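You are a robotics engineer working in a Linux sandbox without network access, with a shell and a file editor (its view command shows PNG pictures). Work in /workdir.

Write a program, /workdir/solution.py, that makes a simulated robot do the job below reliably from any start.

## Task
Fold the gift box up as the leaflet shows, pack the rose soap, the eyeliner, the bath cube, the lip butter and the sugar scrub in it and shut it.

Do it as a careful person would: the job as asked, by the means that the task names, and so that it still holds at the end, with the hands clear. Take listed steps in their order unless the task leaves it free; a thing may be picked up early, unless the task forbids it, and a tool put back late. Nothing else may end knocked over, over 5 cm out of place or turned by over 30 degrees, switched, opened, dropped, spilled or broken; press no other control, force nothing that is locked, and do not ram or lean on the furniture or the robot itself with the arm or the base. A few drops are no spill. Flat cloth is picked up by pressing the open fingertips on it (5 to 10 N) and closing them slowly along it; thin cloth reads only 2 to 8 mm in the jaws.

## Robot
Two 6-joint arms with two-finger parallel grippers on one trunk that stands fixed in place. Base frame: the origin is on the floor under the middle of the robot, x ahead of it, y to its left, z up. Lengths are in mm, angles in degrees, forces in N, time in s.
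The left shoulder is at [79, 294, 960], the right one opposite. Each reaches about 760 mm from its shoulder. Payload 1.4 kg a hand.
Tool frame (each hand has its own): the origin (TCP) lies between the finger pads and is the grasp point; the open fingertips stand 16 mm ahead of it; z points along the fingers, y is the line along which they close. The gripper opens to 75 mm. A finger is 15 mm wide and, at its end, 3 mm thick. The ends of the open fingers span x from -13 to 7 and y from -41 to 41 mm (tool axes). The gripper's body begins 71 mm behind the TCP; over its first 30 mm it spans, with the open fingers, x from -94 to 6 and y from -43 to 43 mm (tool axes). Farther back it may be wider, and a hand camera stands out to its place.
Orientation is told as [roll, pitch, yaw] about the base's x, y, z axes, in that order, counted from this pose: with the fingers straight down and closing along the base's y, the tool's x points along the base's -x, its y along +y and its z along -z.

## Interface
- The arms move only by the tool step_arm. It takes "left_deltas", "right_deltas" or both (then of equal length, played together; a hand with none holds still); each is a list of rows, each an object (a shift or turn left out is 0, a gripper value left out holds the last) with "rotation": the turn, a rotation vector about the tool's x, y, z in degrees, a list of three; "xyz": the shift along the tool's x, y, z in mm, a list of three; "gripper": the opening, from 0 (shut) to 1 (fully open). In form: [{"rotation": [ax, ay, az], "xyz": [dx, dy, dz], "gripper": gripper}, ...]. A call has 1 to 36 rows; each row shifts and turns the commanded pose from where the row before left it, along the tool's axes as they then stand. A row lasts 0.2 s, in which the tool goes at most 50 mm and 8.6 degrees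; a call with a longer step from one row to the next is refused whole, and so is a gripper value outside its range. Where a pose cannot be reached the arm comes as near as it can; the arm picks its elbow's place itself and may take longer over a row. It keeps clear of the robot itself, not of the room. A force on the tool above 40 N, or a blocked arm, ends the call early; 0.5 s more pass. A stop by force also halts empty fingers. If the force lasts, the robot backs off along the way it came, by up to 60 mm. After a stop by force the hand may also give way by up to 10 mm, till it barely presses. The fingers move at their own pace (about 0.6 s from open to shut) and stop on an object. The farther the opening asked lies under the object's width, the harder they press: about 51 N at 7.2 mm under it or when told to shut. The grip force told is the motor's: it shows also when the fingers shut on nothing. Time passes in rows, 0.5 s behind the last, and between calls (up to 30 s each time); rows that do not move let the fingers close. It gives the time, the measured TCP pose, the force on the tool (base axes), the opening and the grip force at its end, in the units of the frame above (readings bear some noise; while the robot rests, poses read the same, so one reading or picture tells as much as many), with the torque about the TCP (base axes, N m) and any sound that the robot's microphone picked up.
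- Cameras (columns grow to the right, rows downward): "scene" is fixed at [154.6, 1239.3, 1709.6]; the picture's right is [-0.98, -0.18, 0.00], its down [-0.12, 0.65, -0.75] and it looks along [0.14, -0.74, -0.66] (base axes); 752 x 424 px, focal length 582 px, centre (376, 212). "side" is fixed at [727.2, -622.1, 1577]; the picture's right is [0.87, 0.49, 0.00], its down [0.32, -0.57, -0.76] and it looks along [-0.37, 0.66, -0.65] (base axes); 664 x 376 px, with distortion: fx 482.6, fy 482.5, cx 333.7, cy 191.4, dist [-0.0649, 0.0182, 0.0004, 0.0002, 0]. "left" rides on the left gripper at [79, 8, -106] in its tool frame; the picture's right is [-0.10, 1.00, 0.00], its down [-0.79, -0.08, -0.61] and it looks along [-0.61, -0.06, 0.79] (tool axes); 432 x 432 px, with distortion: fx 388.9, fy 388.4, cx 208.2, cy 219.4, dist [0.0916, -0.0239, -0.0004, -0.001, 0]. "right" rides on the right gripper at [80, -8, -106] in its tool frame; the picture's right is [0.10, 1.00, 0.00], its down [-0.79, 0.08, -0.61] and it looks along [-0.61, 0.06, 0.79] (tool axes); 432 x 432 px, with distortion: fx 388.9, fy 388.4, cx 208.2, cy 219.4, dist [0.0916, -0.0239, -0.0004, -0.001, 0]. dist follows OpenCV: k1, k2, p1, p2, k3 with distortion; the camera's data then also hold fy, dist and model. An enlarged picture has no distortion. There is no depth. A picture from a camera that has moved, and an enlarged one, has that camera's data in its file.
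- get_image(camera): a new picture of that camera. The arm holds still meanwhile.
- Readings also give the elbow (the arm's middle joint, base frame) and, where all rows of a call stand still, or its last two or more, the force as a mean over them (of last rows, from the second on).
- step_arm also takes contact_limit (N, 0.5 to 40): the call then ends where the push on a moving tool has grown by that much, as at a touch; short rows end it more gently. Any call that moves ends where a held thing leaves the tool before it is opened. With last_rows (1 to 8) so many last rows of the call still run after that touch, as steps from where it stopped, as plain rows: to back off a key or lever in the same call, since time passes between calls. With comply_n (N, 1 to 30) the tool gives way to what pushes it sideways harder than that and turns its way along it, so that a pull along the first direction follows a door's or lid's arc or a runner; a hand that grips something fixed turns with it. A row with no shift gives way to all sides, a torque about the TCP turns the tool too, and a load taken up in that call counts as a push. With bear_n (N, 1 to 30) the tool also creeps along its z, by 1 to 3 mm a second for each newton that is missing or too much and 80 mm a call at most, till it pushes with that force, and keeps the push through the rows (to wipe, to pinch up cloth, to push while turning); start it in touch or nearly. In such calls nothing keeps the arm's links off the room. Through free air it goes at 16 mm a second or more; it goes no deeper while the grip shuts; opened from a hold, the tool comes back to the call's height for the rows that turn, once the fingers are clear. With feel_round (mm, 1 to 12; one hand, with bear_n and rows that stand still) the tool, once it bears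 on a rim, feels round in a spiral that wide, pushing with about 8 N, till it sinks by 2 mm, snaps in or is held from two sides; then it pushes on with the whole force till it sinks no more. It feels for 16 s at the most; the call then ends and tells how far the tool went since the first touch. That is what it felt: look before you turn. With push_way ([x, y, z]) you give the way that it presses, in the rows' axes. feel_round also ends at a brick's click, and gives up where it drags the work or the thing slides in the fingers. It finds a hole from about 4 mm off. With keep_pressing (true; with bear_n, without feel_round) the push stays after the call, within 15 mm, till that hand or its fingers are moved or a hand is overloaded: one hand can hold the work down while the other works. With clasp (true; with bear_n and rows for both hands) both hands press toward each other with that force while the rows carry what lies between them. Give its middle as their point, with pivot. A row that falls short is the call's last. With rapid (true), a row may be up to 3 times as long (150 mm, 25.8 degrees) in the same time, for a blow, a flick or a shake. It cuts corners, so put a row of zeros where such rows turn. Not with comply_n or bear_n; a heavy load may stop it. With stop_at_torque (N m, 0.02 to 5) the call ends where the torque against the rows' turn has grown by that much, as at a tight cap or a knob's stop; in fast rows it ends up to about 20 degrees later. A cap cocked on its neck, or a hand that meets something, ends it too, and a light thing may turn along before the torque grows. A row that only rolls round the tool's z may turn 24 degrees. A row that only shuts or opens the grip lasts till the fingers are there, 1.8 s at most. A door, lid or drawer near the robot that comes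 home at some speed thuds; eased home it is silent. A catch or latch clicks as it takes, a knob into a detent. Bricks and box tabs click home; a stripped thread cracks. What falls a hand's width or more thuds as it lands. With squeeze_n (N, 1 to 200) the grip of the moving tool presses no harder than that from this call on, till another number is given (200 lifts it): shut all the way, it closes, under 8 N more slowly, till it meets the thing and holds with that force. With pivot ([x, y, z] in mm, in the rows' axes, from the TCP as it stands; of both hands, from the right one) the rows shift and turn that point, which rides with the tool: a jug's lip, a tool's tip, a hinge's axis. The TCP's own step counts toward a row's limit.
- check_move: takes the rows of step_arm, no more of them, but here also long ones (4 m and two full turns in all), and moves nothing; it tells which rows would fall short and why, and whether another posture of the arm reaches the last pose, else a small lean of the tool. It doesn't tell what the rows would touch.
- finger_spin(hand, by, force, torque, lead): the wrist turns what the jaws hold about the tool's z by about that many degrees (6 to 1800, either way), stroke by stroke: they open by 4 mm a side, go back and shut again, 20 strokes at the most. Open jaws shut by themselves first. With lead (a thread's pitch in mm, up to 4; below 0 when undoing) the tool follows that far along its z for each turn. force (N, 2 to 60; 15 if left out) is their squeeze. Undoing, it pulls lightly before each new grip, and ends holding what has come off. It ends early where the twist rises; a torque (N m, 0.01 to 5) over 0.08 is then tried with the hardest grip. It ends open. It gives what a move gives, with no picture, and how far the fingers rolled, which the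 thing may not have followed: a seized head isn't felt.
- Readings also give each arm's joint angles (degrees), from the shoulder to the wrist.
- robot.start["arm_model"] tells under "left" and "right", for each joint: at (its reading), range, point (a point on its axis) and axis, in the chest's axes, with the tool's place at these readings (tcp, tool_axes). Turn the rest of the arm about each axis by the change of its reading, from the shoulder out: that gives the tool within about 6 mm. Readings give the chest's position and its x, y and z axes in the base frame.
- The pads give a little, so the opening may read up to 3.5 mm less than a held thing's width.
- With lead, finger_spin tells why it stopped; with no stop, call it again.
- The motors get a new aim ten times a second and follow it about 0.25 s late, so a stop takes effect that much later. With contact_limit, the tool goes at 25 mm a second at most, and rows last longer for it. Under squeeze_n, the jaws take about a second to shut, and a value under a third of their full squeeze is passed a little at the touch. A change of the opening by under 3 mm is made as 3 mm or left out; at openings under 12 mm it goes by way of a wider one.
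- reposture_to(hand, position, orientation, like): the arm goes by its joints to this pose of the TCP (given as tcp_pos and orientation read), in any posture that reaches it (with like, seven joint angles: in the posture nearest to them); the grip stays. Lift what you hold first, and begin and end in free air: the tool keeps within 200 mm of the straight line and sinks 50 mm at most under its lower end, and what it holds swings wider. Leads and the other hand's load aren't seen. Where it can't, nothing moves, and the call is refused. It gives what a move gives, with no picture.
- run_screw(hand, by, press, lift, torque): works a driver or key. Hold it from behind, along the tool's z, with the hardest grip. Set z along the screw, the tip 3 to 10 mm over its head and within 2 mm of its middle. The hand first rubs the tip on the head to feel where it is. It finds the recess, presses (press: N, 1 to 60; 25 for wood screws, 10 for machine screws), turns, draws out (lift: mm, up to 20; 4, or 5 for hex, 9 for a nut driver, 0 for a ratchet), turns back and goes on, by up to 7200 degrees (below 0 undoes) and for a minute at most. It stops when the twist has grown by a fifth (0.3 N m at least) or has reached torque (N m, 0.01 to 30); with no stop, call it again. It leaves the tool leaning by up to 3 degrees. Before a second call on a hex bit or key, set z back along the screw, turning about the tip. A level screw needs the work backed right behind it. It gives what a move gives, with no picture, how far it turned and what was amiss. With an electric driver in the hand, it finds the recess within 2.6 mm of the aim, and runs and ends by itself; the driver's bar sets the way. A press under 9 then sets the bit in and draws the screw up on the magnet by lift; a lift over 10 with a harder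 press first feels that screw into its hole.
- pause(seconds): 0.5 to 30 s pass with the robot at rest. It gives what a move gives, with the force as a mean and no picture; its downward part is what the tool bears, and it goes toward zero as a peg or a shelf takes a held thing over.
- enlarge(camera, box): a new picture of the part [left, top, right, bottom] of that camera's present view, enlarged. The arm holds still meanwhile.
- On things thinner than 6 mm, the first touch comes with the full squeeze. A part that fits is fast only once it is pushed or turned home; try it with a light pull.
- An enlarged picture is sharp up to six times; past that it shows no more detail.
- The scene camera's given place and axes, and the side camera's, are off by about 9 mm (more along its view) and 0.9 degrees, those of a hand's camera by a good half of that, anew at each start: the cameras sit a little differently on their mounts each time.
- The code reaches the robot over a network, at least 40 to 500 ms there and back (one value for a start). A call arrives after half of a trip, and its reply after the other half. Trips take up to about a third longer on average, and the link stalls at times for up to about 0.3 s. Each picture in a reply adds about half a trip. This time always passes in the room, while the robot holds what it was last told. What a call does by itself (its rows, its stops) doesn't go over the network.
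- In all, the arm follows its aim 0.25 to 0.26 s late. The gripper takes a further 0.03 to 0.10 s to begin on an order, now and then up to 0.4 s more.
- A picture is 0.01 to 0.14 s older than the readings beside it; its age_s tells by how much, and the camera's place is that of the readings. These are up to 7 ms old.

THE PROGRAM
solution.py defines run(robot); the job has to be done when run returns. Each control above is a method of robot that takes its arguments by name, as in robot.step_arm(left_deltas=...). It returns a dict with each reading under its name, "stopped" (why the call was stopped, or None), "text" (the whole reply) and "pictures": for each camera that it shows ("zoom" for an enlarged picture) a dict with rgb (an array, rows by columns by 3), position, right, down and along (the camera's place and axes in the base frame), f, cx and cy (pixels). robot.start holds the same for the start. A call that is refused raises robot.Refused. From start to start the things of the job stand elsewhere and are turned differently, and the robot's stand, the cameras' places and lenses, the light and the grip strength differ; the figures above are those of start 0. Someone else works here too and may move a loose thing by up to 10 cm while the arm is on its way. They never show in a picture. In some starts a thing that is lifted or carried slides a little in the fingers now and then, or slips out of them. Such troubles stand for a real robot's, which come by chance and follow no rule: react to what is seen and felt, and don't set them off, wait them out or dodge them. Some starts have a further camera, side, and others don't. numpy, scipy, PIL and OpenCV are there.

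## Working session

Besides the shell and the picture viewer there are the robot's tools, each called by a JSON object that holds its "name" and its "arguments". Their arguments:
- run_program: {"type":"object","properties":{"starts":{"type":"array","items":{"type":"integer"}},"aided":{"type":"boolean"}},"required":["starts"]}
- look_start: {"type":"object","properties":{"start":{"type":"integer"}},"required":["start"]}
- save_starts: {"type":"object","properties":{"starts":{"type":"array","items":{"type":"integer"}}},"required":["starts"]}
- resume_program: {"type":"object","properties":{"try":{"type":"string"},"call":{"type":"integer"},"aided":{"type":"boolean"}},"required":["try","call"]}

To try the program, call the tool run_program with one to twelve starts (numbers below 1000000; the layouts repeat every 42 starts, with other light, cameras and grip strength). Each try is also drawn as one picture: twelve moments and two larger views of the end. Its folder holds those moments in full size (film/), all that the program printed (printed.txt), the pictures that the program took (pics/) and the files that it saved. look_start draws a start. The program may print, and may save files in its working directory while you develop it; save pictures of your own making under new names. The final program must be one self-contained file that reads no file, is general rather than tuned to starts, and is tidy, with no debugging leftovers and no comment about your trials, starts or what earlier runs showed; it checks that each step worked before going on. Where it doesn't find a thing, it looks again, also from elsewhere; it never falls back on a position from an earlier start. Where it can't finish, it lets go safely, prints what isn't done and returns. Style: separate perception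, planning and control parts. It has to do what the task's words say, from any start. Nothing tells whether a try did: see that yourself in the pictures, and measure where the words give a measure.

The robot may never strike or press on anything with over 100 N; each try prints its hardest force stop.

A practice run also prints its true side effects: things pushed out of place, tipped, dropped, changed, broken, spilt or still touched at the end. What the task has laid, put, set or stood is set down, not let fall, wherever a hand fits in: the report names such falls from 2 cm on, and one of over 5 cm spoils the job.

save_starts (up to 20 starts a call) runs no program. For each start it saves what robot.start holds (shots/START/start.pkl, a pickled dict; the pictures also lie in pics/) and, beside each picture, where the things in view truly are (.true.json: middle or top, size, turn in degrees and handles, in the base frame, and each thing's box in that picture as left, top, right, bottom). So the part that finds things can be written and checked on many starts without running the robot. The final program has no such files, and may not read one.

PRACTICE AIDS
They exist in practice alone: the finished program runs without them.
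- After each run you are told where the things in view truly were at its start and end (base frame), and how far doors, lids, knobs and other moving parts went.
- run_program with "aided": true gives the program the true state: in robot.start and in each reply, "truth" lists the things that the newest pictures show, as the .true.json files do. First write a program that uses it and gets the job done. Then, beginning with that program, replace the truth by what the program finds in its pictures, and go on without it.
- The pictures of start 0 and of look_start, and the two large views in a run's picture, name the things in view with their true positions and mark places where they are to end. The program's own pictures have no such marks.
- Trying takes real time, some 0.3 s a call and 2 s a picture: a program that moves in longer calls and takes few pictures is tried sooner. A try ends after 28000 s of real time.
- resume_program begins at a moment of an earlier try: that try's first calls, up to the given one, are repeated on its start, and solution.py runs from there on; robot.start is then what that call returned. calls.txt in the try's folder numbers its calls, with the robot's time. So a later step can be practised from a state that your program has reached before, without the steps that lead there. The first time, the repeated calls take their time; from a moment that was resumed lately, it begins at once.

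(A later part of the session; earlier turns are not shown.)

{"name": "run_program", "arguments": {"starts": [736,737,738,739,740,741,747,750,753,757,758,764]}}

```text
start 736: the program ran to its end; ended at 1265 s after 696 calls; force stops 0; side effects: none; picture: runs/071_start736/film.png
truly, at the start (base frame, mm): gift box middle [345.0, 311.0, 741.0], turned -27.0 degrees; rose soap middle [300.0, 55.0, 750.0], turned -74.0 degrees; gift box inside top [345.0, 313.0, 743.0], turned -27.0 degrees; eyeliner middle [303.0, -139.0, 749.0], turned 138.0 degrees; bath cube middle [521.0, -54.0, 750.0], turned 69.0 degrees; lip butter middle [469.0, 92.0, 749.0], turned 81.0 degrees; sugar scrub middle [441.0, -133.0, 750.0], turned 111.0 degrees; gift box front wall middle [293.0, 210.0, 741.0], turned to -0.0 degrees (shut 90.0, open 0.0); gift box wall top middle [279.0, 184.0, 741.0], turned to -0.0 degrees (shut 90.0, open 0.0); gift box right front ear middle [389.0, 162.0, 741.0], turned to -0.0 degrees (shut 90.0, open 0.0); gift box inner wall middle [265.0, 158.0, 741.0], turned to -0.0 degrees (shut 90.0, open 0.0); gift box right side middle [441.0, 262.0, 741.0], turned to -0.0 degrees (shut 90.0, open 0.0); gift box left front ear middle [197.0, 260.0, 741.0], turned to -0.0 degrees (shut 90.0, open 0.0); gift box left side middle [248.0, 361.0, 741.0], turned to -0.0 degrees (shut 90.0, open 0.0); gift box back wall middle [396.0, 412.0, 741.0], turned to -0.0 degrees (shut 90.0, open 0.0); gift box right back ear middle [492.0, 362.0, 741.0], turned to 0.0 degrees (shut 90.0, open 0.0)
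truly, at the end (base frame, mm): gift box middle [380.0, 87.0, 741.0], turned 9.0 degrees; rose soap middle [344.0, 120.0, 753.0], turned -171.0 degrees; gift box inside top [380.0, 89.0, 743.0], turned 9.0 degrees; eyeliner middle [386.0, 39.0, 752.0], turned -171.0 degrees; bath cube middle [403.0, 129.0, 753.0], turned 9.0 degrees; lip butter middle [351.0, 76.0, 753.0], turned 164.0 degrees; sugar scrub middle [408.0, 81.0, 753.0], turned 105.0 degrees
truly, parts that move: gift box front wall turns from 90 (shut) to 0 (open) degrees: -0 at the start, -0.1 to 90.6 on the way, 89.5 at the end; gift box wall top turns from 90 (shut) to 0 (open) degrees: -0 at the start, -0 to 89.9 on the way, 88.1 at the end; gift box right front ear turns from 90 (shut) to 0 (open) degrees: -0 at the start, -25.6 to 153.1 on the way, 89.6 at the end; gift box inner wall turns from 90 (shut) to 0 (open) degrees: -0 at the start, -0 to 125.4 on the way, 91.1 at the end; gift box right side turns from 90 (shut) to 0 (open) degrees: -0 at the start, -0 to 147.4 on the way, 89.6 at the end; gift box left front ear turns from 90 (shut) to 0 (open) degrees: -0 at the start, -15.7 to 150.4 on the way, 89.6 at the end; gift box left side turns from 90 (shut) to 0 (open) degrees: -0 at the start, -0 to 143.5 on the way, 89.6 at the end; gift box back wall turns from 90 (shut) to 0 (open) degrees: -0 at the start, -0.7 to 90.5 on the way, 88.2 at the end
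The box is folded, packed and shut.

start 737: the program ran to its end; ended at 1886 s after 906 calls; force stops 2, the hardest at 44 N; side effects: none; picture: runs/071_start737/film.png
truly, at the start (base frame, mm): gift box middle [553.0, 228.0, 741.0], turned 22.0 degrees; rose soap middle [414.0, 0.0, 750.0], turned -4.0 degrees; gift box inside top [553.0, 230.0, 743.0], turned 22.0 degrees; eyeliner middle [463.0, -77.0, 749.0], turned -150.0 degrees; bath cube middle [523.0, -189.0, 750.0], turned 49.0 degrees; lip butter middle [606.0, -168.0, 749.0], turned 148.0 degrees; sugar scrub middle [656.0, -241.0, 750.0], turned -57.0 degrees; gift box left side middle [453.0, 187.0, 741.0], turned to -0.0 degrees (shut 90.0, open 0.0); gift box left front ear middle [496.0, 83.0, 741.0], turned to -0.0 degrees (shut 90.0, open 0.0); gift box left back ear middle [411.0, 291.0, 741.0], turned to 0.0 degrees (shut 90.0, open 0.0); gift box front wall middle [596.0, 123.0, 741.0], turned to -0.0 degrees (shut 90.0, open 0.0); gift box left lid wing middle [378.0, 399.0, 741.0], turned to 0.0 degrees (shut 90.0, open 0.0); gift box back wall middle [510.0, 333.0, 741.0], turned to -0.0 degrees (shut 90.0, open 0.0); gift box wall top middle [607.0, 96.0, 741.0], turned to -0.0 degrees (shut 90.0, open 0.0); gift box inner wall middle [619.0, 68.0, 741.0], turned to -0.0 degrees (shut 90.0, open 0.0); gift box lid middle [469.0, 433.0, 741.0], turned to 0.0 degrees (shut 90.0, open 0.0)
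truly, at the end (base frame, mm): gift box middle [480.0, -40.0, 741.0], turned 1.0 degrees; rose soap middle [451.0, -7.0, 753.0], turned 2.0 degrees; gift box inside top [480.0, -38.0, 743.0], turned 1.0 degrees; eyeliner middle [480.0, -90.0, 752.0], turned 2.0 degrees; bath cube middle [512.0, -1.0, 753.0], turned 2.0 degrees; lip butter middle [451.0, -52.0, 753.0], turned 178.0 degrees; sugar scrub middle [509.0, -49.0, 753.0], turned 6.0 degrees
truly, parts that move: gift box left side turns from 90 (shut) to 0 (open) degrees: -0 at the start, -0 to 140.4 on the way, 89.9 at the end; gift box left front ear turns from 90 (shut) to 0 (open) degrees: -0 at the start, -8.7 to 151.4 on the way, 89.6 at the end; gift box left back ear turns from 90 (shut) to 0 (open) degrees: 0 at the start, -8.9 to 152.3 on the way, 86 at the end; gift box front wall turns from 90 (shut) to 0 (open) degrees: -0 at the start, -2.3 to 90.5 on the way, 89.5 at the end; gift box left lid wing turns from 90 (shut) to 0 (open) degrees: 0 at the start, 0 to 152.2 on the way, 88.8 at the end; gift box back wall turns from 90 (shut) to 0 (open) degrees: -0 at the start, -1.3 to 90.5 on the way, 87.7 at the end; gift box wall top turns from 90 (shut) to 0 (open) degrees: -0 at the start, -4.6 to 91.8 on the way, 90.8 at the end; gift box inner wall turns from 90 (shut) to 0 (open) degrees: -0 at the start, -0.3 to 124.2 on the way, 88.4 at the end
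The box is folded, packed and shut.

start 738: the program ran to its end; ended at 1545 s after 778 calls; force stops 0; side effects: none; picture: runs/071_start738/film.png
truly, at the start (base frame, mm): gift box middle [404.0, 108.0, 741.0], turned -19.0 degrees; rose soap middle [377.0, -174.0, 750.0], turned -158.0 degrees; gift box inside top [404.0, 109.0, 743.0], turned -19.0 degrees; eyeliner middle [578.0, -84.0, 749.0], turned -73.0 degrees; bath cube middle [549.0, -167.0, 750.0], turned 157.0 degrees; lip butter middle [272.0, -195.0, 749.0], turned 139.0 degrees; sugar scrub middle [469.0, -160.0, 750.0], turned 87.0 degrees; gift box left front ear middle [266.0, 35.0, 741.0], turned to -0.0 degrees (shut 90.0, open 0.0); gift box left side middle [301.0, 142.0, 741.0], turned to -0.0 degrees (shut 90.0, open 0.0); gift box front wall middle [368.0, 0.0, 741.0], turned to -0.0 degrees (shut 90.0, open 0.0); gift box wall top middle [358.0, -28.0, 741.0], turned to -0.0 degrees (shut 90.0, open 0.0); gift box inner wall middle [349.0, -56.0, 741.0], turned to -0.0 degrees (shut 90.0, open 0.0); gift box left back ear middle [337.0, 249.0, 741.0], turned to 0.0 degrees (shut 90.0, open 0.0); gift box right front ear middle [471.0, -33.0, 741.0], turned to -0.0 degrees (shut 90.0, open 0.0); gift box back wall middle [440.0, 215.0, 741.0], turned to -0.0 degrees (shut 90.0, open 0.0); gift box right side middle [506.0, 73.0, 741.0], turned to -0.0 degrees (shut 90.0, open 0.0)
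truly, at the end (base frame, mm): gift box middle [401.0, 85.0, 741.0], turned 10.0 degrees; rose soap middle [367.0, 116.0, 753.0], turned -169.0 degrees; gift box inside top [401.0, 87.0, 743.0], turned 10.0 degrees; eyeliner middle [409.0, 38.0, 752.0], turned -170.0 degrees; bath cube middle [427.0, 126.0, 753.0], turned -170.0 degrees; sugar scrub middle [429.0, 82.0, 753.0], turned 97.0 degrees
truly, parts that move: gift box left front ear turns from 90 (shut) to 0 (open) degrees: -0 at the start, -12.9 to 151.9 on the way, 89.6 at the end; gift box left side turns from 90 (shut) to 0 (open) degrees: -0 at the start, -0 to 142.4 on the way, 89.6 at the end; gift box front wall turns from 90 (shut) to 0 (open) degrees: -0 at the start, -0.1 to 91.1 on the way, 89.5 at the end; gift box wall top turns from 90 (shut) to 0 (open) degrees: -0 at the start, -0.2 to 89.3 on the way, 87.1 at the end; gift box inner wall turns from 90 (shut) to 0 (open) degrees: -0 at the start, -0.1 to 121.4 on the way, 92.1 at the end; gift box left back ear turns from 90 (shut) to 0 (open) degrees: 0 at the start, -13.1 to 152 on the way, 89.5 at the end; gift box right front ear turns from 90 (shut) to 0 (open) degrees: -0 at the start, -11.4 to 150.4 on the way, 89.6 at the end; gift box back wall turns from 90 (shut) to 0 (open) degrees: -0 at the start, -0.2 to 90.5 on the way, 87.6 at the end
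The box is folded, packed and shut.

start 739: the program ran to its end; ended at 1522 s after 735 calls; force stops 0; side effects: none; picture: runs/071_start739/film.png
truly, at the start (base frame, mm): gift box middle [401.0, 240.0, 741.0], turned 8.0 degrees; rose soap middle [475.0, -130.0, 750.0], turned -96.0 degrees; gift box inside top [400.0, 242.0, 743.0], turned 8.0 degrees; eyeliner middle [336.0, -88.0, 749.0], turned -113.0 degrees; bath cube middle [533.0, 3.0, 750.0], turned 110.0 degrees; lip butter middle [653.0, -26.0, 749.0], turned 146.0 degrees; sugar scrub middle [591.0, -150.0, 750.0], turned 171.0 degrees; gift box left side middle [293.0, 225.0, 741.0], turned to -0.0 degrees (shut 90.0, open 0.0); gift box left front ear middle [309.0, 114.0, 741.0], turned to -0.0 degrees (shut 90.0, open 0.0); gift box front wall middle [416.0, 128.0, 741.0], turned to -0.0 degrees (shut 90.0, open 0.0); gift box wall top middle [420.0, 98.0, 741.0], turned to -0.0 degrees (shut 90.0, open 0.0); gift box left back ear middle [278.0, 337.0, 741.0], turned to 0.0 degrees (shut 90.0, open 0.0); gift box inner wall middle [424.0, 69.0, 741.0], turned to -0.0 degrees (shut 90.0, open 0.0); gift box back wall middle [385.0, 352.0, 741.0], turned to -0.0 degrees (shut 90.0, open 0.0); gift box right side middle [508.0, 255.0, 741.0], turned to -0.0 degrees (shut 90.0, open 0.0); gift box right front ear middle [523.0, 143.0, 741.0], turned to -0.0 degrees (shut 90.0, open 0.0)
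truly, at the end (base frame, mm): gift box middle [385.0, 81.0, 741.0], turned 9.0 degrees; rose soap middle [351.0, 111.0, 753.0], turned -171.0 degrees; gift box inside top [385.0, 82.0, 743.0], turned 9.0 degrees; eyeliner middle [394.0, 34.0, 752.0], turned -171.0 degrees; bath cube middle [413.0, 122.0, 753.0], turned -171.0 degrees; lip butter middle [358.0, 71.0, 753.0], turned -129.0 degrees; sugar scrub middle [415.0, 79.0, 753.0], turned -122.0 degrees
truly, parts that move: gift box left side turns from 90 (shut) to 0 (open) degrees: -0 at the start, -0 to 140.1 on the way, 89.6 at the end; gift box left front ear turns from 90 (shut) to 0 (open) degrees: -0 at the start, -8 to 150.8 on the way, 89.6 at the end; gift box front wall turns from 90 (shut) to 0 (open) degrees: -0 at the start, -0.3 to 91.2 on the way, 89.5 at the end; gift box wall top turns from 90 (shut) to 0 (open) degrees: -0 at the start, -0 to 90 on the way, 88.1 at the end; gift box left back ear turns from 90 (shut) to 0 (open) degrees: 0 at the start, -8.3 to 155.1 on the way, 89.5 at the end; gift box inner wall turns from 90 (shut) to 0 (open) degrees: -0 at the start, -0 to 123.1 on the way, 91.1 at the end; gift box back wall turns from 90 (shut) to 0 (open) degrees: -0 at the start, -0.2 to 90.4 on the way, 87.6 at the end; gift box right side turns from 90 (shut) to 0 (open) degrees: -0 at the start, -0 to 140.8 on the way, 89.4 at the end
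The box is folded, packed and shut.

start 740: the program ran to its end; ended at 1481 s after 804 calls; force stops 0; side effects: none; picture: runs/071_start740/film.png
truly, at the start (base frame, mm): gift box middle [455.0, 260.0, 741.0], turned 23.0 degrees; rose soap middle [666.0, -19.0, 750.0], turned 120.0 degrees; gift box inside top [454.0, 262.0, 743.0], turned 23.0 degrees; eyeliner middle [567.0, -70.0, 749.0], turned -149.0 degrees; bath cube middle [454.0, -15.0, 750.0], turned -21.0 degrees; lip butter middle [426.0, -123.0, 749.0], turned -115.0 degrees; sugar scrub middle [341.0, 29.0, 750.0], turned -23.0 degrees; gift box left side middle [355.0, 218.0, 741.0], turned to -0.0 degrees (shut 90.0, open 0.0); gift box left front ear middle [400.0, 114.0, 741.0], turned to -0.0 degrees (shut 90.0, open 0.0); gift box front wall middle [500.0, 156.0, 741.0], turned to -0.0 degrees (shut 90.0, open 0.0); gift box wall top middle [511.0, 129.0, 741.0], turned to -0.0 degrees (shut 90.0, open 0.0); gift box left back ear middle [311.0, 321.0, 741.0], turned to 0.0 degrees (shut 90.0, open 0.0); gift box inner wall middle [523.0, 102.0, 741.0], turned to -0.0 degrees (shut 90.0, open 0.0); gift box back wall middle [410.0, 364.0, 741.0], turned to -0.0 degrees (shut 90.0, open 0.0); gift box right side middle [554.0, 303.0, 741.0], turned to -0.0 degrees (shut 90.0, open 0.0); gift box right front ear middle [598.0, 200.0, 741.0], turned to -0.0 degrees (shut 90.0, open 0.0)
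truly, at the end (base frame, mm): gift box middle [415.0, 47.0, 741.0], turned 10.0 degrees; rose soap middle [378.0, 86.0, 753.0], turned 160.0 degrees; gift box inside top [415.0, 49.0, 743.0], turned 10.0 degrees; eyeliner middle [424.0, 1.0, 752.0], turned -170.0 degrees; bath cube middle [442.0, 90.0, 753.0], turned 10.0 degrees; lip butter middle [387.0, 31.0, 753.0], turned -120.0 degrees; sugar scrub middle [444.0, 42.0, 753.0], turned 17.0 degrees
truly, parts that move: gift box left side turns from 90 (shut) to 0 (open) degrees: -0 at the start, -0 to 138.7 on the way, 89.6 at the end; gift box left front ear turns from 90 (shut) to 0 (open) degrees: -0 at the start, -6 to 150.2 on the way, 89.6 at the end; gift box front wall turns from 90 (shut) to 0 (open) degrees: -0 at the start, -0.2 to 90.9 on the way, 89.5 at the end; gift box wall top turns from 90 (shut) to 0 (open) degrees: -0 at the start, -0 to 90.3 on the way, 88.7 at the end; gift box left back ear turns from 90 (shut) to 0 (open) degrees: 0 at the start, -6.2 to 153.7 on the way, 89.5 at the end; gift box inner wall turns from 90 (shut) to 0 (open) degrees: -0 at the start, -0 to 123.4 on the way, 90.6 at the end; gift box back wall turns from 90 (shut) to 0 (open) degrees: -0 at the start, -0.2 to 90.5 on the way, 87.7 at the end; gift box right side turns from 90 (shut) to 0 (open) degrees: -0 at the start, -0 to 145.4 on the way, 89.6 at the end
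The box is folded, packed and shut.

start 741: the program ran to its end; ended at 1542 s after 696 calls; force stops 0; side effects: none; picture: runs/071_start741/film.png
truly, at the start (base frame, mm): gift box middle [413.0, 115.0, 741.0], turned 31.0 degrees; rose soap middle [283.0, -162.0, 750.0], turned -2.0 degrees; gift box inside top [412.0, 117.0, 743.0], turned 31.0 degrees; eyeliner middle [478.0, -257.0, 749.0], turned -53.0 degrees; bath cube middle [445.0, -125.0, 750.0], turned 0.0 degrees; lip butter middle [261.0, -50.0, 749.0], turned -67.0 degrees; sugar scrub middle [592.0, -227.0, 750.0], turned -70.0 degrees; gift box left side middle [321.0, 59.0, 741.0], turned to -0.0 degrees (shut 90.0, open 0.0); gift box left back ear middle [263.0, 155.0, 741.0], turned to 0.0 degrees (shut 90.0, open 0.0); gift box back wall middle [354.0, 212.0, 741.0], turned to -0.0 degrees (shut 90.0, open 0.0); gift box left front ear middle [380.0, -37.0, 741.0], turned to -0.0 degrees (shut 90.0, open 0.0); gift box front wall middle [472.0, 19.0, 741.0], turned to -0.0 degrees (shut 90.0, open 0.0); gift box wall top middle [488.0, -7.0, 741.0], turned to -0.0 degrees (shut 90.0, open 0.0); gift box left lid wing middle [213.0, 256.0, 741.0], turned to 0.0 degrees (shut 90.0, open 0.0); gift box right side middle [506.0, 172.0, 741.0], turned to -0.0 degrees (shut 90.0, open 0.0); gift box lid middle [298.0, 304.0, 741.0], turned to -0.0 degrees (shut 90.0, open 0.0)
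truly, at the end (base frame, mm): gift box middle [417.0, -15.0, 741.0], turned 4.0 degrees; rose soap middle [387.0, 21.0, 753.0], turned -176.0 degrees; gift box inside top [417.0, -14.0, 743.0], turned 4.0 degrees; eyeliner middle [421.0, -62.0, 752.0], turned 4.0 degrees; bath cube middle [448.0, 25.0, 753.0], turned 4.0 degrees; lip butter middle [387.0, -27.0, 753.0], turned -62.0 degrees; sugar scrub middle [444.0, -19.0, 753.0], turned -36.0 degrees
truly, parts that move: gift box left side turns from 90 (shut) to 0 (open) degrees: -0 at the start, -0 to 144 on the way, 89.6 at the end; gift box left back ear turns from 90 (shut) to 0 (open) degrees: 0 at the start, -17.1 to 150.7 on the way, 85.3 at the end; gift box back wall turns from 90 (shut) to 0 (open) degrees: -0 at the start, -0.2 to 90.1 on the way, 88.3 at the end; gift box left front ear turns from 90 (shut) to 0 (open) degrees: -0 at the start, -16.9 to 161.3 on the way, 89.6 at the end; gift box front wall turns from 90 (shut) to 0 (open) degrees: -0 at the start, -0.1 to 91.4 on the way, 89.5 at the end; gift box wall top turns from 90 (shut) to 0 (open) degrees: -0 at the start, -0 to 89.3 on the way, 88.2 at the end; gift box left lid wing turns from 90 (shut) to 0 (open) degrees: 0 at the start, 0 to 162.8 on the way, 95.3 at the end; gift box right side turns from 90 (shut) to 0 (open) degrees: -0 at the start, -0 to 138.7 on the way, 89.1 at the end
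The box is folded, packed and shut.

start 747: the program ran to its end; ended at 1516 s after 767 calls; force stops 0; side effects: none; picture: runs/071_start747/film.png
truly, at the start (base frame, mm): gift box middle [427.0, 309.0, 741.0], turned -5.0 degrees; rose soap middle [697.0, 54.0, 750.0], turned 131.0 degrees; gift box inside top [427.0, 311.0, 743.0], turned -5.0 degrees; eyeliner middle [639.0, -104.0, 749.0], turned -115.0 degrees; bath cube middle [442.0, 40.0, 750.0], turned 156.0 degrees; lip butter middle [360.0, -131.0, 749.0], turned -77.0 degrees; sugar scrub middle [590.0, 80.0, 750.0], turned 50.0 degrees; gift box left front ear middle [310.0, 206.0, 741.0], turned to -0.0 degrees (shut 90.0, open 0.0); gift box left side middle [319.0, 318.0, 741.0], turned to -0.0 degrees (shut 90.0, open 0.0); gift box front wall middle [418.0, 196.0, 741.0], turned to -0.0 degrees (shut 90.0, open 0.0); gift box wall top middle [415.0, 167.0, 741.0], turned to -0.0 degrees (shut 90.0, open 0.0); gift box inner wall middle [413.0, 137.0, 741.0], turned to -0.0 degrees (shut 90.0, open 0.0); gift box left back ear middle [329.0, 430.0, 741.0], turned to 0.0 degrees (shut 90.0, open 0.0); gift box right front ear middle [526.0, 188.0, 741.0], turned to -0.0 degrees (shut 90.0, open 0.0); gift box right side middle [535.0, 301.0, 741.0], turned to -0.0 degrees (shut 90.0, open 0.0); gift box back wall middle [437.0, 422.0, 741.0], turned to -0.0 degrees (shut 90.0, open 0.0)
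truly, at the end (base frame, mm): gift box middle [412.0, 35.0, 741.0], turned 9.0 degrees; rose soap middle [376.0, 74.0, 753.0], turned 39.0 degrees; gift box inside top [411.0, 36.0, 743.0], turned 9.0 degrees; eyeliner middle [418.0, -13.0, 752.0], turned -171.0 degrees; bath cube middle [441.0, 76.0, 753.0], turned 99.0 degrees; lip butter middle [383.0, 18.0, 753.0], turned -83.0 degrees; sugar scrub middle [442.0, 27.0, 753.0], turned 29.0 degrees
truly, parts that move: gift box left front ear turns from 90 (shut) to 0 (open) degrees: -0 at the start, -5.6 to 162.3 on the way, 89.6 at the end; gift box left side turns from 90 (shut) to 0 (open) degrees: -0 at the start, -0 to 138.5 on the way, 89.6 at the end; gift box front wall turns from 90 (shut) to 0 (open) degrees: -0 at the start, -0.1 to 90.8 on the way, 89.5 at the end; gift box wall top turns from 90 (shut) to 0 (open) degrees: -0 at the start, -0 to 89.2 on the way, 87.8 at the end; gift box inner wall turns from 90 (shut) to 0 (open) degrees: -0 at the start, -0 to 123.9 on the way, 91.4 at the end; gift box left back ear turns from 90 (shut) to 0 (open) degrees: 0 at the start, -5.7 to 144.3 on the way, 84 at the end; gift box right front ear turns from 90 (shut) to 0 (open) degrees: -0 at the start, -14.3 to 153.4 on the way, 89.6 at the end; gift box right side turns from 90 (shut) to 0 (open) degrees: -0 at the start, -0 to 143.1 on the way, 89.6 at the end
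The box is folded, packed and shut.

start 750: the program ran to its end; ended at 1825 s after 884 calls; force stops 0; side effects: none; picture: runs/071_start750/film.png
truly, at the start (base frame, mm): gift box middle [465.0, 211.0, 741.0], turned 2.0 degrees; rose soap middle [330.0, -155.0, 750.0], turned -106.0 degrees; gift box inside top [465.0, 212.0, 743.0], turned 2.0 degrees; eyeliner middle [584.0, -244.0, 749.0], turned 118.0 degrees; bath cube middle [696.0, -87.0, 750.0], turned 168.0 degrees; lip butter middle [433.0, -186.0, 749.0], turned -159.0 degrees; sugar scrub middle [541.0, -57.0, 750.0], turned -84.0 degrees; gift box left side middle [357.0, 207.0, 741.0], turned to -0.0 degrees (shut 90.0, open 0.0); gift box left front ear middle [361.0, 95.0, 741.0], turned to -0.0 degrees (shut 90.0, open 0.0); gift box front wall middle [469.0, 97.0, 741.0], turned to -0.0 degrees (shut 90.0, open 0.0); gift box left back ear middle [353.0, 319.0, 741.0], turned to 0.0 degrees (shut 90.0, open 0.0); gift box wall top middle [470.0, 68.0, 741.0], turned to -0.0 degrees (shut 90.0, open 0.0); gift box inner wall middle [471.0, 38.0, 741.0], turned to -0.0 degrees (shut 90.0, open 0.0); gift box back wall middle [461.0, 324.0, 741.0], turned to -0.0 degrees (shut 90.0, open 0.0); gift box right side middle [573.0, 214.0, 741.0], turned to -0.0 degrees (shut 90.0, open 0.0); gift box right front ear middle [577.0, 102.0, 741.0], turned to -0.0 degrees (shut 90.0, open 0.0)
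truly, at the end (base frame, mm): gift box middle [413.0, 0.0, 741.0], turned 14.0 degrees; rose soap middle [379.0, 28.0, 753.0], turned -165.0 degrees; gift box inside top [413.0, 2.0, 743.0], turned 14.0 degrees; eyeliner middle [423.0, -47.0, 752.0], turned 14.0 degrees; bath cube middle [727.0, -61.0, 750.0], turned -146.0 degrees; lip butter middle [386.0, -16.0, 753.0], turned -176.0 degrees; sugar scrub middle [443.0, -1.0, 753.0], turned -68.0 degrees; gift box left lid wing middle [297.0, 158.0, 844.0], turned to 95.7 degrees (shut 90.0, open 0.0); gift box lid flap middle [355.0, 239.0, 899.0], turned to 69.0 degrees (shut 90.0, open 0.0); gift box lid middle [368.0, 187.0, 826.0], turned to 4.8 degrees (shut 90.0, open 0.0); gift box left back ear middle [342.0, 71.0, 768.0], turned to 86.2 degrees (shut 90.0, open 0.0); gift box right lid wing middle [446.0, 195.0, 844.0], turned to 86.0 degrees (shut 90.0, open 0.0); gift box back wall middle [387.0, 106.0, 757.0], turned to 35.8 degrees (shut 90.0, open 0.0); gift box left side middle [334.0, -19.0, 768.0], turned to 90.2 degrees (shut 90.0, open 0.0); gift box right back ear middle [444.0, 96.0, 768.0], turned to 85.1 degrees (shut 90.0, open 0.0); gift box right front ear middle [484.0, -68.0, 768.0], turned to 89.6 degrees (shut 90.0, open 0.0)
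truly, parts that move: gift box left side turns from 90 (shut) to 0 (open) degrees: -0 at the start, -0 to 138.7 on the way, 90.2 at the end; gift box left front ear turns from 90 (shut) to 0 (open) degrees: -0 at the start, -6 to 149.8 on the way, 89.6 at the end; gift box front wall turns from 90 (shut) to 0 (open) degrees: -0 at the start, -0.2 to 92.5 on the way, 89.5 at the end; gift box left back ear turns from 90 (shut) to 0 (open) degrees: 0 at the start, -6.1 to 153.5 on the way, 86.2 at the end; gift box wall top turns from 90 (shut) to 0 (open) degrees: -0 at the start, -0 to 91.8 on the way, 90.5 at the end; gift box inner wall turns from 90 (shut) to 0 (open) degrees: -0 at the start, -0 to 122.7 on the way, 88.7 at the end; gift box back wall turns from 90 (shut) to 0 (open) degrees: -0 at the start, -0.2 to 87.5 on the way, 35.8 at the end; gift box right side turns from 90 (shut) to 0 (open) degrees: -0 at the start, -0 to 139.1 on the way, 89.4 at the end
Not done: pack the gifts, shut the lid, draw the hands back. Reason: the hands find no room to pack the bath cube.

start 753: the program ran to its end; ended at 1801 s after 760 calls; force stops 0; side effects: none; picture: runs/071_start753/film.png
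truly, at the start (base frame, mm): gift box middle [409.0, 241.0, 741.0], turned 42.0 degrees; rose soap middle [440.0, -29.0, 750.0], turned -2.0 degrees; gift box inside top [408.0, 243.0, 743.0], turned 42.0 degrees; eyeliner middle [233.0, 34.0, 749.0], turned 158.0 degrees; bath cube middle [272.0, -84.0, 750.0], turned 82.0 degrees; lip butter middle [363.0, -1.0, 749.0], turned -153.0 degrees; sugar scrub middle [491.0, -134.0, 750.0], turned 51.0 degrees; gift box left side middle [328.0, 169.0, 741.0], turned to -0.0 degrees (shut 90.0, open 0.0); gift box left back ear middle [253.0, 253.0, 741.0], turned to 0.0 degrees (shut 90.0, open 0.0); gift box back wall middle [333.0, 326.0, 741.0], turned to -0.0 degrees (shut 90.0, open 0.0); gift box left front ear middle [404.0, 86.0, 741.0], turned to -0.0 degrees (shut 90.0, open 0.0); gift box left lid wing middle [186.0, 343.0, 741.0], turned to 0.0 degrees (shut 90.0, open 0.0); gift box front wall middle [485.0, 157.0, 741.0], turned to -0.0 degrees (shut 90.0, open 0.0); gift box lid middle [261.0, 406.0, 741.0], turned to 0.0 degrees (shut 90.0, open 0.0); gift box wall top middle [505.0, 135.0, 741.0], turned to -0.0 degrees (shut 90.0, open 0.0); gift box right side middle [489.0, 314.0, 741.0], turned to -0.0 degrees (shut 90.0, open 0.0)
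truly, at the end (base frame, mm): gift box middle [387.0, 89.0, 741.0], turned 10.0 degrees; rose soap middle [355.0, 122.0, 753.0], turned 10.0 degrees; gift box inside top [387.0, 91.0, 743.0], turned 10.0 degrees; eyeliner middle [393.0, 42.0, 752.0], turned 9.0 degrees; bath cube middle [414.0, 130.0, 753.0], turned -171.0 degrees; lip butter middle [358.0, 72.0, 753.0], turned -143.0 degrees; sugar scrub middle [417.0, 86.0, 753.0], turned 93.0 degrees
truly, parts that move: gift box left side turns from 90 (shut) to 0 (open) degrees: -0 at the start, -0 to 141.3 on the way, 89.7 at the end; gift box left back ear turns from 90 (shut) to 0 (open) degrees: 0 at the start, -10.8 to 154.4 on the way, 89.5 at the end; gift box back wall turns from 90 (shut) to 0 (open) degrees: -0 at the start, -0.5 to 90.5 on the way, 87.8 at the end; gift box left front ear turns from 90 (shut) to 0 (open) degrees: -0 at the start, -10.6 to 154.3 on the way, 89.6 at the end; gift box left lid wing turns from 90 (shut) to 0 (open) degrees: 0 at the start, 0 to 165.9 on the way, 97.1 at the end; gift box front wall turns from 90 (shut) to 0 (open) degrees: -0 at the start, -0.1 to 91.5 on the way, 89.5 at the end; gift box lid turns from 90 (shut) to 0 (open) degrees: 0 at the start, -0.8 to 94.3 on the way, 94.3 at the end; gift box wall top turns from 90 (shut) to 0 (open) degrees: -0 at the start, -0 to 89.6 on the way, 88.2 at the end
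The box is folded, packed and shut.

start 757: the program ran to its end; ended at 1918 s after 867 calls; force stops 0; side effects: none; picture: runs/071_start757/film.png
truly, at the start (base frame, mm): gift box middle [514.0, 307.0, 741.0], turned -5.0 degrees; rose soap middle [423.0, 58.0, 750.0], turned 80.0 degrees; gift box inside top [514.0, 308.0, 743.0], turned -5.0 degrees; eyeliner middle [664.0, -37.0, 749.0], turned -127.0 degrees; bath cube middle [524.0, 3.0, 750.0], turned 167.0 degrees; lip butter middle [441.0, -175.0, 749.0], turned -13.0 degrees; sugar scrub middle [460.0, -98.0, 750.0], turned 48.0 degrees; gift box left front ear middle [396.0, 204.0, 741.0], turned to -0.0 degrees (shut 90.0, open 0.0); gift box left side middle [406.0, 316.0, 741.0], turned to -0.0 degrees (shut 90.0, open 0.0); gift box inner wall middle [499.0, 135.0, 741.0], turned to -0.0 degrees (shut 90.0, open 0.0); gift box wall top middle [501.0, 164.0, 741.0], turned to -0.0 degrees (shut 90.0, open 0.0); gift box front wall middle [504.0, 194.0, 741.0], turned to -0.0 degrees (shut 90.0, open 0.0); gift box left back ear middle [416.0, 428.0, 741.0], turned to 0.0 degrees (shut 90.0, open 0.0); gift box right front ear middle [612.0, 185.0, 741.0], turned to -0.0 degrees (shut 90.0, open 0.0); gift box back wall middle [523.0, 420.0, 741.0], turned to -0.0 degrees (shut 90.0, open 0.0); gift box right side middle [621.0, 297.0, 741.0], turned to -0.0 degrees (shut 90.0, open 0.0)
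truly, at the end (base frame, mm): gift box middle [479.0, -8.0, 741.0], turned 9.0 degrees; rose soap middle [445.0, 22.0, 753.0], turned 9.0 degrees; gift box inside top [479.0, -7.0, 743.0], turned 9.0 degrees; eyeliner middle [490.0, -60.0, 752.0], turned -171.0 degrees; bath cube middle [504.0, 33.0, 753.0], turned -171.0 degrees; lip butter middle [449.0, -24.0, 753.0], turned -3.0 degrees; sugar scrub middle [512.0, -7.0, 753.0], turned 104.0 degrees
truly, parts that move: gift box left front ear turns from 90 (shut) to 0 (open) degrees: -0 at the start, -4.9 to 149 on the way, 89.6 at the end; gift box left side turns from 90 (shut) to 0 (open) degrees: -0 at the start, -0 to 137 on the way, 90 at the end; gift box inner wall turns from 90 (shut) to 0 (open) degrees: -0 at the start, -0 to 122.8 on the way, 88.1 at the end; gift box wall top turns from 90 (shut) to 0 (open) degrees: -0 at the start, -0 to 92.7 on the way, 91.2 at the end; gift box front wall turns from 90 (shut) to 0 (open) degrees: -0 at the start, -0.1 to 90.7 on the way, 89.5 at the end; gift box left back ear turns from 90 (shut) to 0 (open) degrees: 0 at the start, -4.9 to 155.6 on the way, 89.5 at the end; gift box right front ear turns from 90 (shut) to 0 (open) degrees: -0 at the start, -21.9 to 151.2 on the way, 89.6 at the end; gift box back wall turns from 90 (shut) to 0 (open) degrees: -0 at the start, -0.3 to 90.5 on the way, 87.7 at the end
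The box is folded, packed and shut.

start 758: the program ran to its end; ended at 1693 s after 832 calls; force stops 0; side effects: none; picture: runs/071_start758/film.png
truly, at the start (base frame, mm): gift box middle [458.0, 144.0, 741.0], turned -8.0 degrees; rose soap middle [572.0, -213.0, 750.0], turned -23.0 degrees; gift box inside top [458.0, 146.0, 743.0], turned -8.0 degrees; eyeliner middle [699.0, -93.0, 749.0], turned 166.0 degrees; bath cube middle [420.0, -161.0, 750.0], turned 0.0 degrees; lip butter middle [419.0, -230.0, 749.0], turned 19.0 degrees; sugar scrub middle [600.0, -114.0, 750.0], turned -34.0 degrees; gift box left front ear middle [334.0, 48.0, 741.0], turned to -0.0 degrees (shut 90.0, open 0.0); gift box left side middle [351.0, 160.0, 741.0], turned to -0.0 degrees (shut 90.0, open 0.0); gift box front wall middle [441.0, 32.0, 741.0], turned to -0.0 degrees (shut 90.0, open 0.0); gift box wall top middle [437.0, 2.0, 741.0], turned to -0.0 degrees (shut 90.0, open 0.0); gift box inner wall middle [432.0, -27.0, 741.0], turned to -0.0 degrees (shut 90.0, open 0.0); gift box left back ear middle [367.0, 271.0, 741.0], turned to 0.0 degrees (shut 90.0, open 0.0); gift box right front ear middle [548.0, 17.0, 741.0], turned to -0.0 degrees (shut 90.0, open 0.0); gift box back wall middle [474.0, 256.0, 741.0], turned to -0.0 degrees (shut 90.0, open 0.0); gift box right side middle [565.0, 128.0, 741.0], turned to -0.0 degrees (shut 90.0, open 0.0)
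truly, at the end (base frame, mm): gift box middle [424.0, 6.0, 741.0], turned 10.0 degrees; rose soap middle [390.0, 37.0, 753.0], turned 10.0 degrees; gift box inside top [424.0, 8.0, 743.0], turned 10.0 degrees; eyeliner middle [765.0, -79.0, 749.0], turned 166.0 degrees; bath cube middle [450.0, 46.0, 753.0], turned 9.0 degrees; lip butter middle [395.0, -10.0, 753.0], turned 29.0 degrees; sugar scrub middle [455.0, -1.0, 753.0], turned 5.0 degrees; gift box left lid wing middle [316.0, 176.0, 841.0], turned to 88.1 degrees (shut 90.0, open 0.0); gift box lid flap middle [381.0, 258.0, 892.0], turned to 65.6 degrees (shut 90.0, open 0.0); gift box lid middle [391.0, 198.0, 822.0], turned to -0.6 degrees (shut 90.0, open 0.0); gift box right side middle [504.0, 20.0, 768.0], turned to 89.5 degrees (shut 90.0, open 0.0); gift box right front ear middle [490.0, -67.0, 768.0], turned to 89.6 degrees (shut 90.0, open 0.0); gift box right lid wing middle [467.0, 201.0, 841.0], turned to 93.2 degrees (shut 90.0, open 0.0); gift box left back ear middle [358.0, 81.0, 768.0], turned to 86.4 degrees (shut 90.0, open 0.0); gift box back wall middle [406.0, 113.0, 758.0], turned to 37.0 degrees (shut 90.0, open 0.0); gift box wall top middle [438.0, -76.0, 794.0], turned to 91.6 degrees (shut 90.0, open 0.0)
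truly, parts that move: gift box left front ear turns from 90 (shut) to 0 (open) degrees: -0 at the start, -7.1 to 153.4 on the way, 89.6 at the end; gift box left side turns from 90 (shut) to 0 (open) degrees: -0 at the start, -0 to 138.4 on the way, 89.6 at the end; gift box front wall turns from 90 (shut) to 0 (open) degrees: -0 at the start, -0.1 to 90.7 on the way, 89.5 at the end; gift box wall top turns from 90 (shut) to 0 (open) degrees: -0 at the start, -0.2 to 92.8 on the way, 91.6 at the end; gift box inner wall turns from 90 (shut) to 0 (open) degrees: -0 at the start, -0 to 124.4 on the way, 87.6 at the end; gift box left back ear turns from 90 (shut) to 0 (open) degrees: 0 at the start, -7.1 to 154.1 on the way, 86.4 at the end; gift box right front ear turns from 90 (shut) to 0 (open) degrees: -0 at the start, -22.6 to 152.3 on the way, 89.6 at the end; gift box back wall turns from 90 (shut) to 0 (open) degrees: -0 at the start, -0.4 to 90.5 on the way, 37 at the end
Not done: pack the gifts, shut the lid, draw the hands back. Reason: the hands find no room to pack the eyeliner.

start 764: the program ran to its end; ended at 1719 s after 816 calls; force stops 0; side effects: none; picture: runs/071_start764/film.png
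truly, at the start (base frame, mm): gift box middle [399.0, 260.0, 741.0], turned 41.0 degrees; rose soap middle [258.0, 1.0, 750.0], turned -95.0 degrees; gift box inside top [397.0, 262.0, 743.0], turned 41.0 degrees; eyeliner middle [350.0, -86.0, 749.0], turned -57.0 degrees; bath cube middle [365.0, 7.0, 750.0], turned -151.0 degrees; lip butter middle [461.0, 10.0, 749.0], turned -142.0 degrees; sugar scrub middle [264.0, -140.0, 750.0], turned -125.0 degrees; gift box left side middle [317.0, 189.0, 741.0], turned to -0.0 degrees (shut 90.0, open 0.0); gift box left back ear middle [243.0, 273.0, 741.0], turned to 0.0 degrees (shut 90.0, open 0.0); gift box left front ear middle [392.0, 105.0, 741.0], turned to -0.0 degrees (shut 90.0, open 0.0); gift box back wall middle [324.0, 345.0, 741.0], turned to -0.0 degrees (shut 90.0, open 0.0); gift box left lid wing middle [177.0, 364.0, 741.0], turned to 0.0 degrees (shut 90.0, open 0.0); gift box front wall middle [474.0, 175.0, 741.0], turned to -0.0 degrees (shut 90.0, open 0.0); gift box lid middle [252.0, 426.0, 741.0], turned to 0.0 degrees (shut 90.0, open 0.0); gift box right side middle [480.0, 332.0, 741.0], turned to -0.0 degrees (shut 90.0, open 0.0); gift box right back ear middle [405.0, 416.0, 741.0], turned to 0.0 degrees (shut 90.0, open 0.0)
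truly, at the end (base frame, mm): gift box middle [384.0, 83.0, 741.0], turned 10.0 degrees; rose soap middle [350.0, 114.0, 753.0], turned -170.0 degrees; gift box inside top [384.0, 84.0, 743.0], turned 10.0 degrees; eyeliner middle [392.0, 35.0, 752.0], turned 10.0 degrees; bath cube middle [412.0, 124.0, 753.0], turned -171.0 degrees; lip butter middle [356.0, 68.0, 753.0], turned -133.0 degrees; sugar scrub middle [413.0, 77.0, 753.0], turned -131.0 degrees
truly, parts that move: gift box left side turns from 90 (shut) to 0 (open) degrees: -0 at the start, -0 to 138.4 on the way, 89.6 at the end; gift box left back ear turns from 90 (shut) to 0 (open) degrees: 0 at the start, -5.6 to 154.6 on the way, 86.9 at the end; gift box left front ear turns from 90 (shut) to 0 (open) degrees: -0 at the start, -5.4 to 150 on the way, 89.6 at the end; gift box back wall turns from 90 (shut) to 0 (open) degrees: -0 at the start, -0.5 to 87.6 on the way, 87.6 at the end; gift box left lid wing turns from 90 (shut) to 0 (open) degrees: 0 at the start, 0 to 160.6 on the way, 93.7 at the end; gift box front wall turns from 90 (shut) to 0 (open) degrees: -0 at the start, -2.6 to 90.7 on the way, 89.5 at the end; gift box lid turns from 90 (shut) to 0 (open) degrees: 0 at the start, -0.1 to 94 on the way, 93 at the end; gift box right side turns from 90 (shut) to 0 (open) degrees: -0 at the start, -0 to 149.5 on the way, 89.6 at the end
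The box is folded, packed and shut.
```

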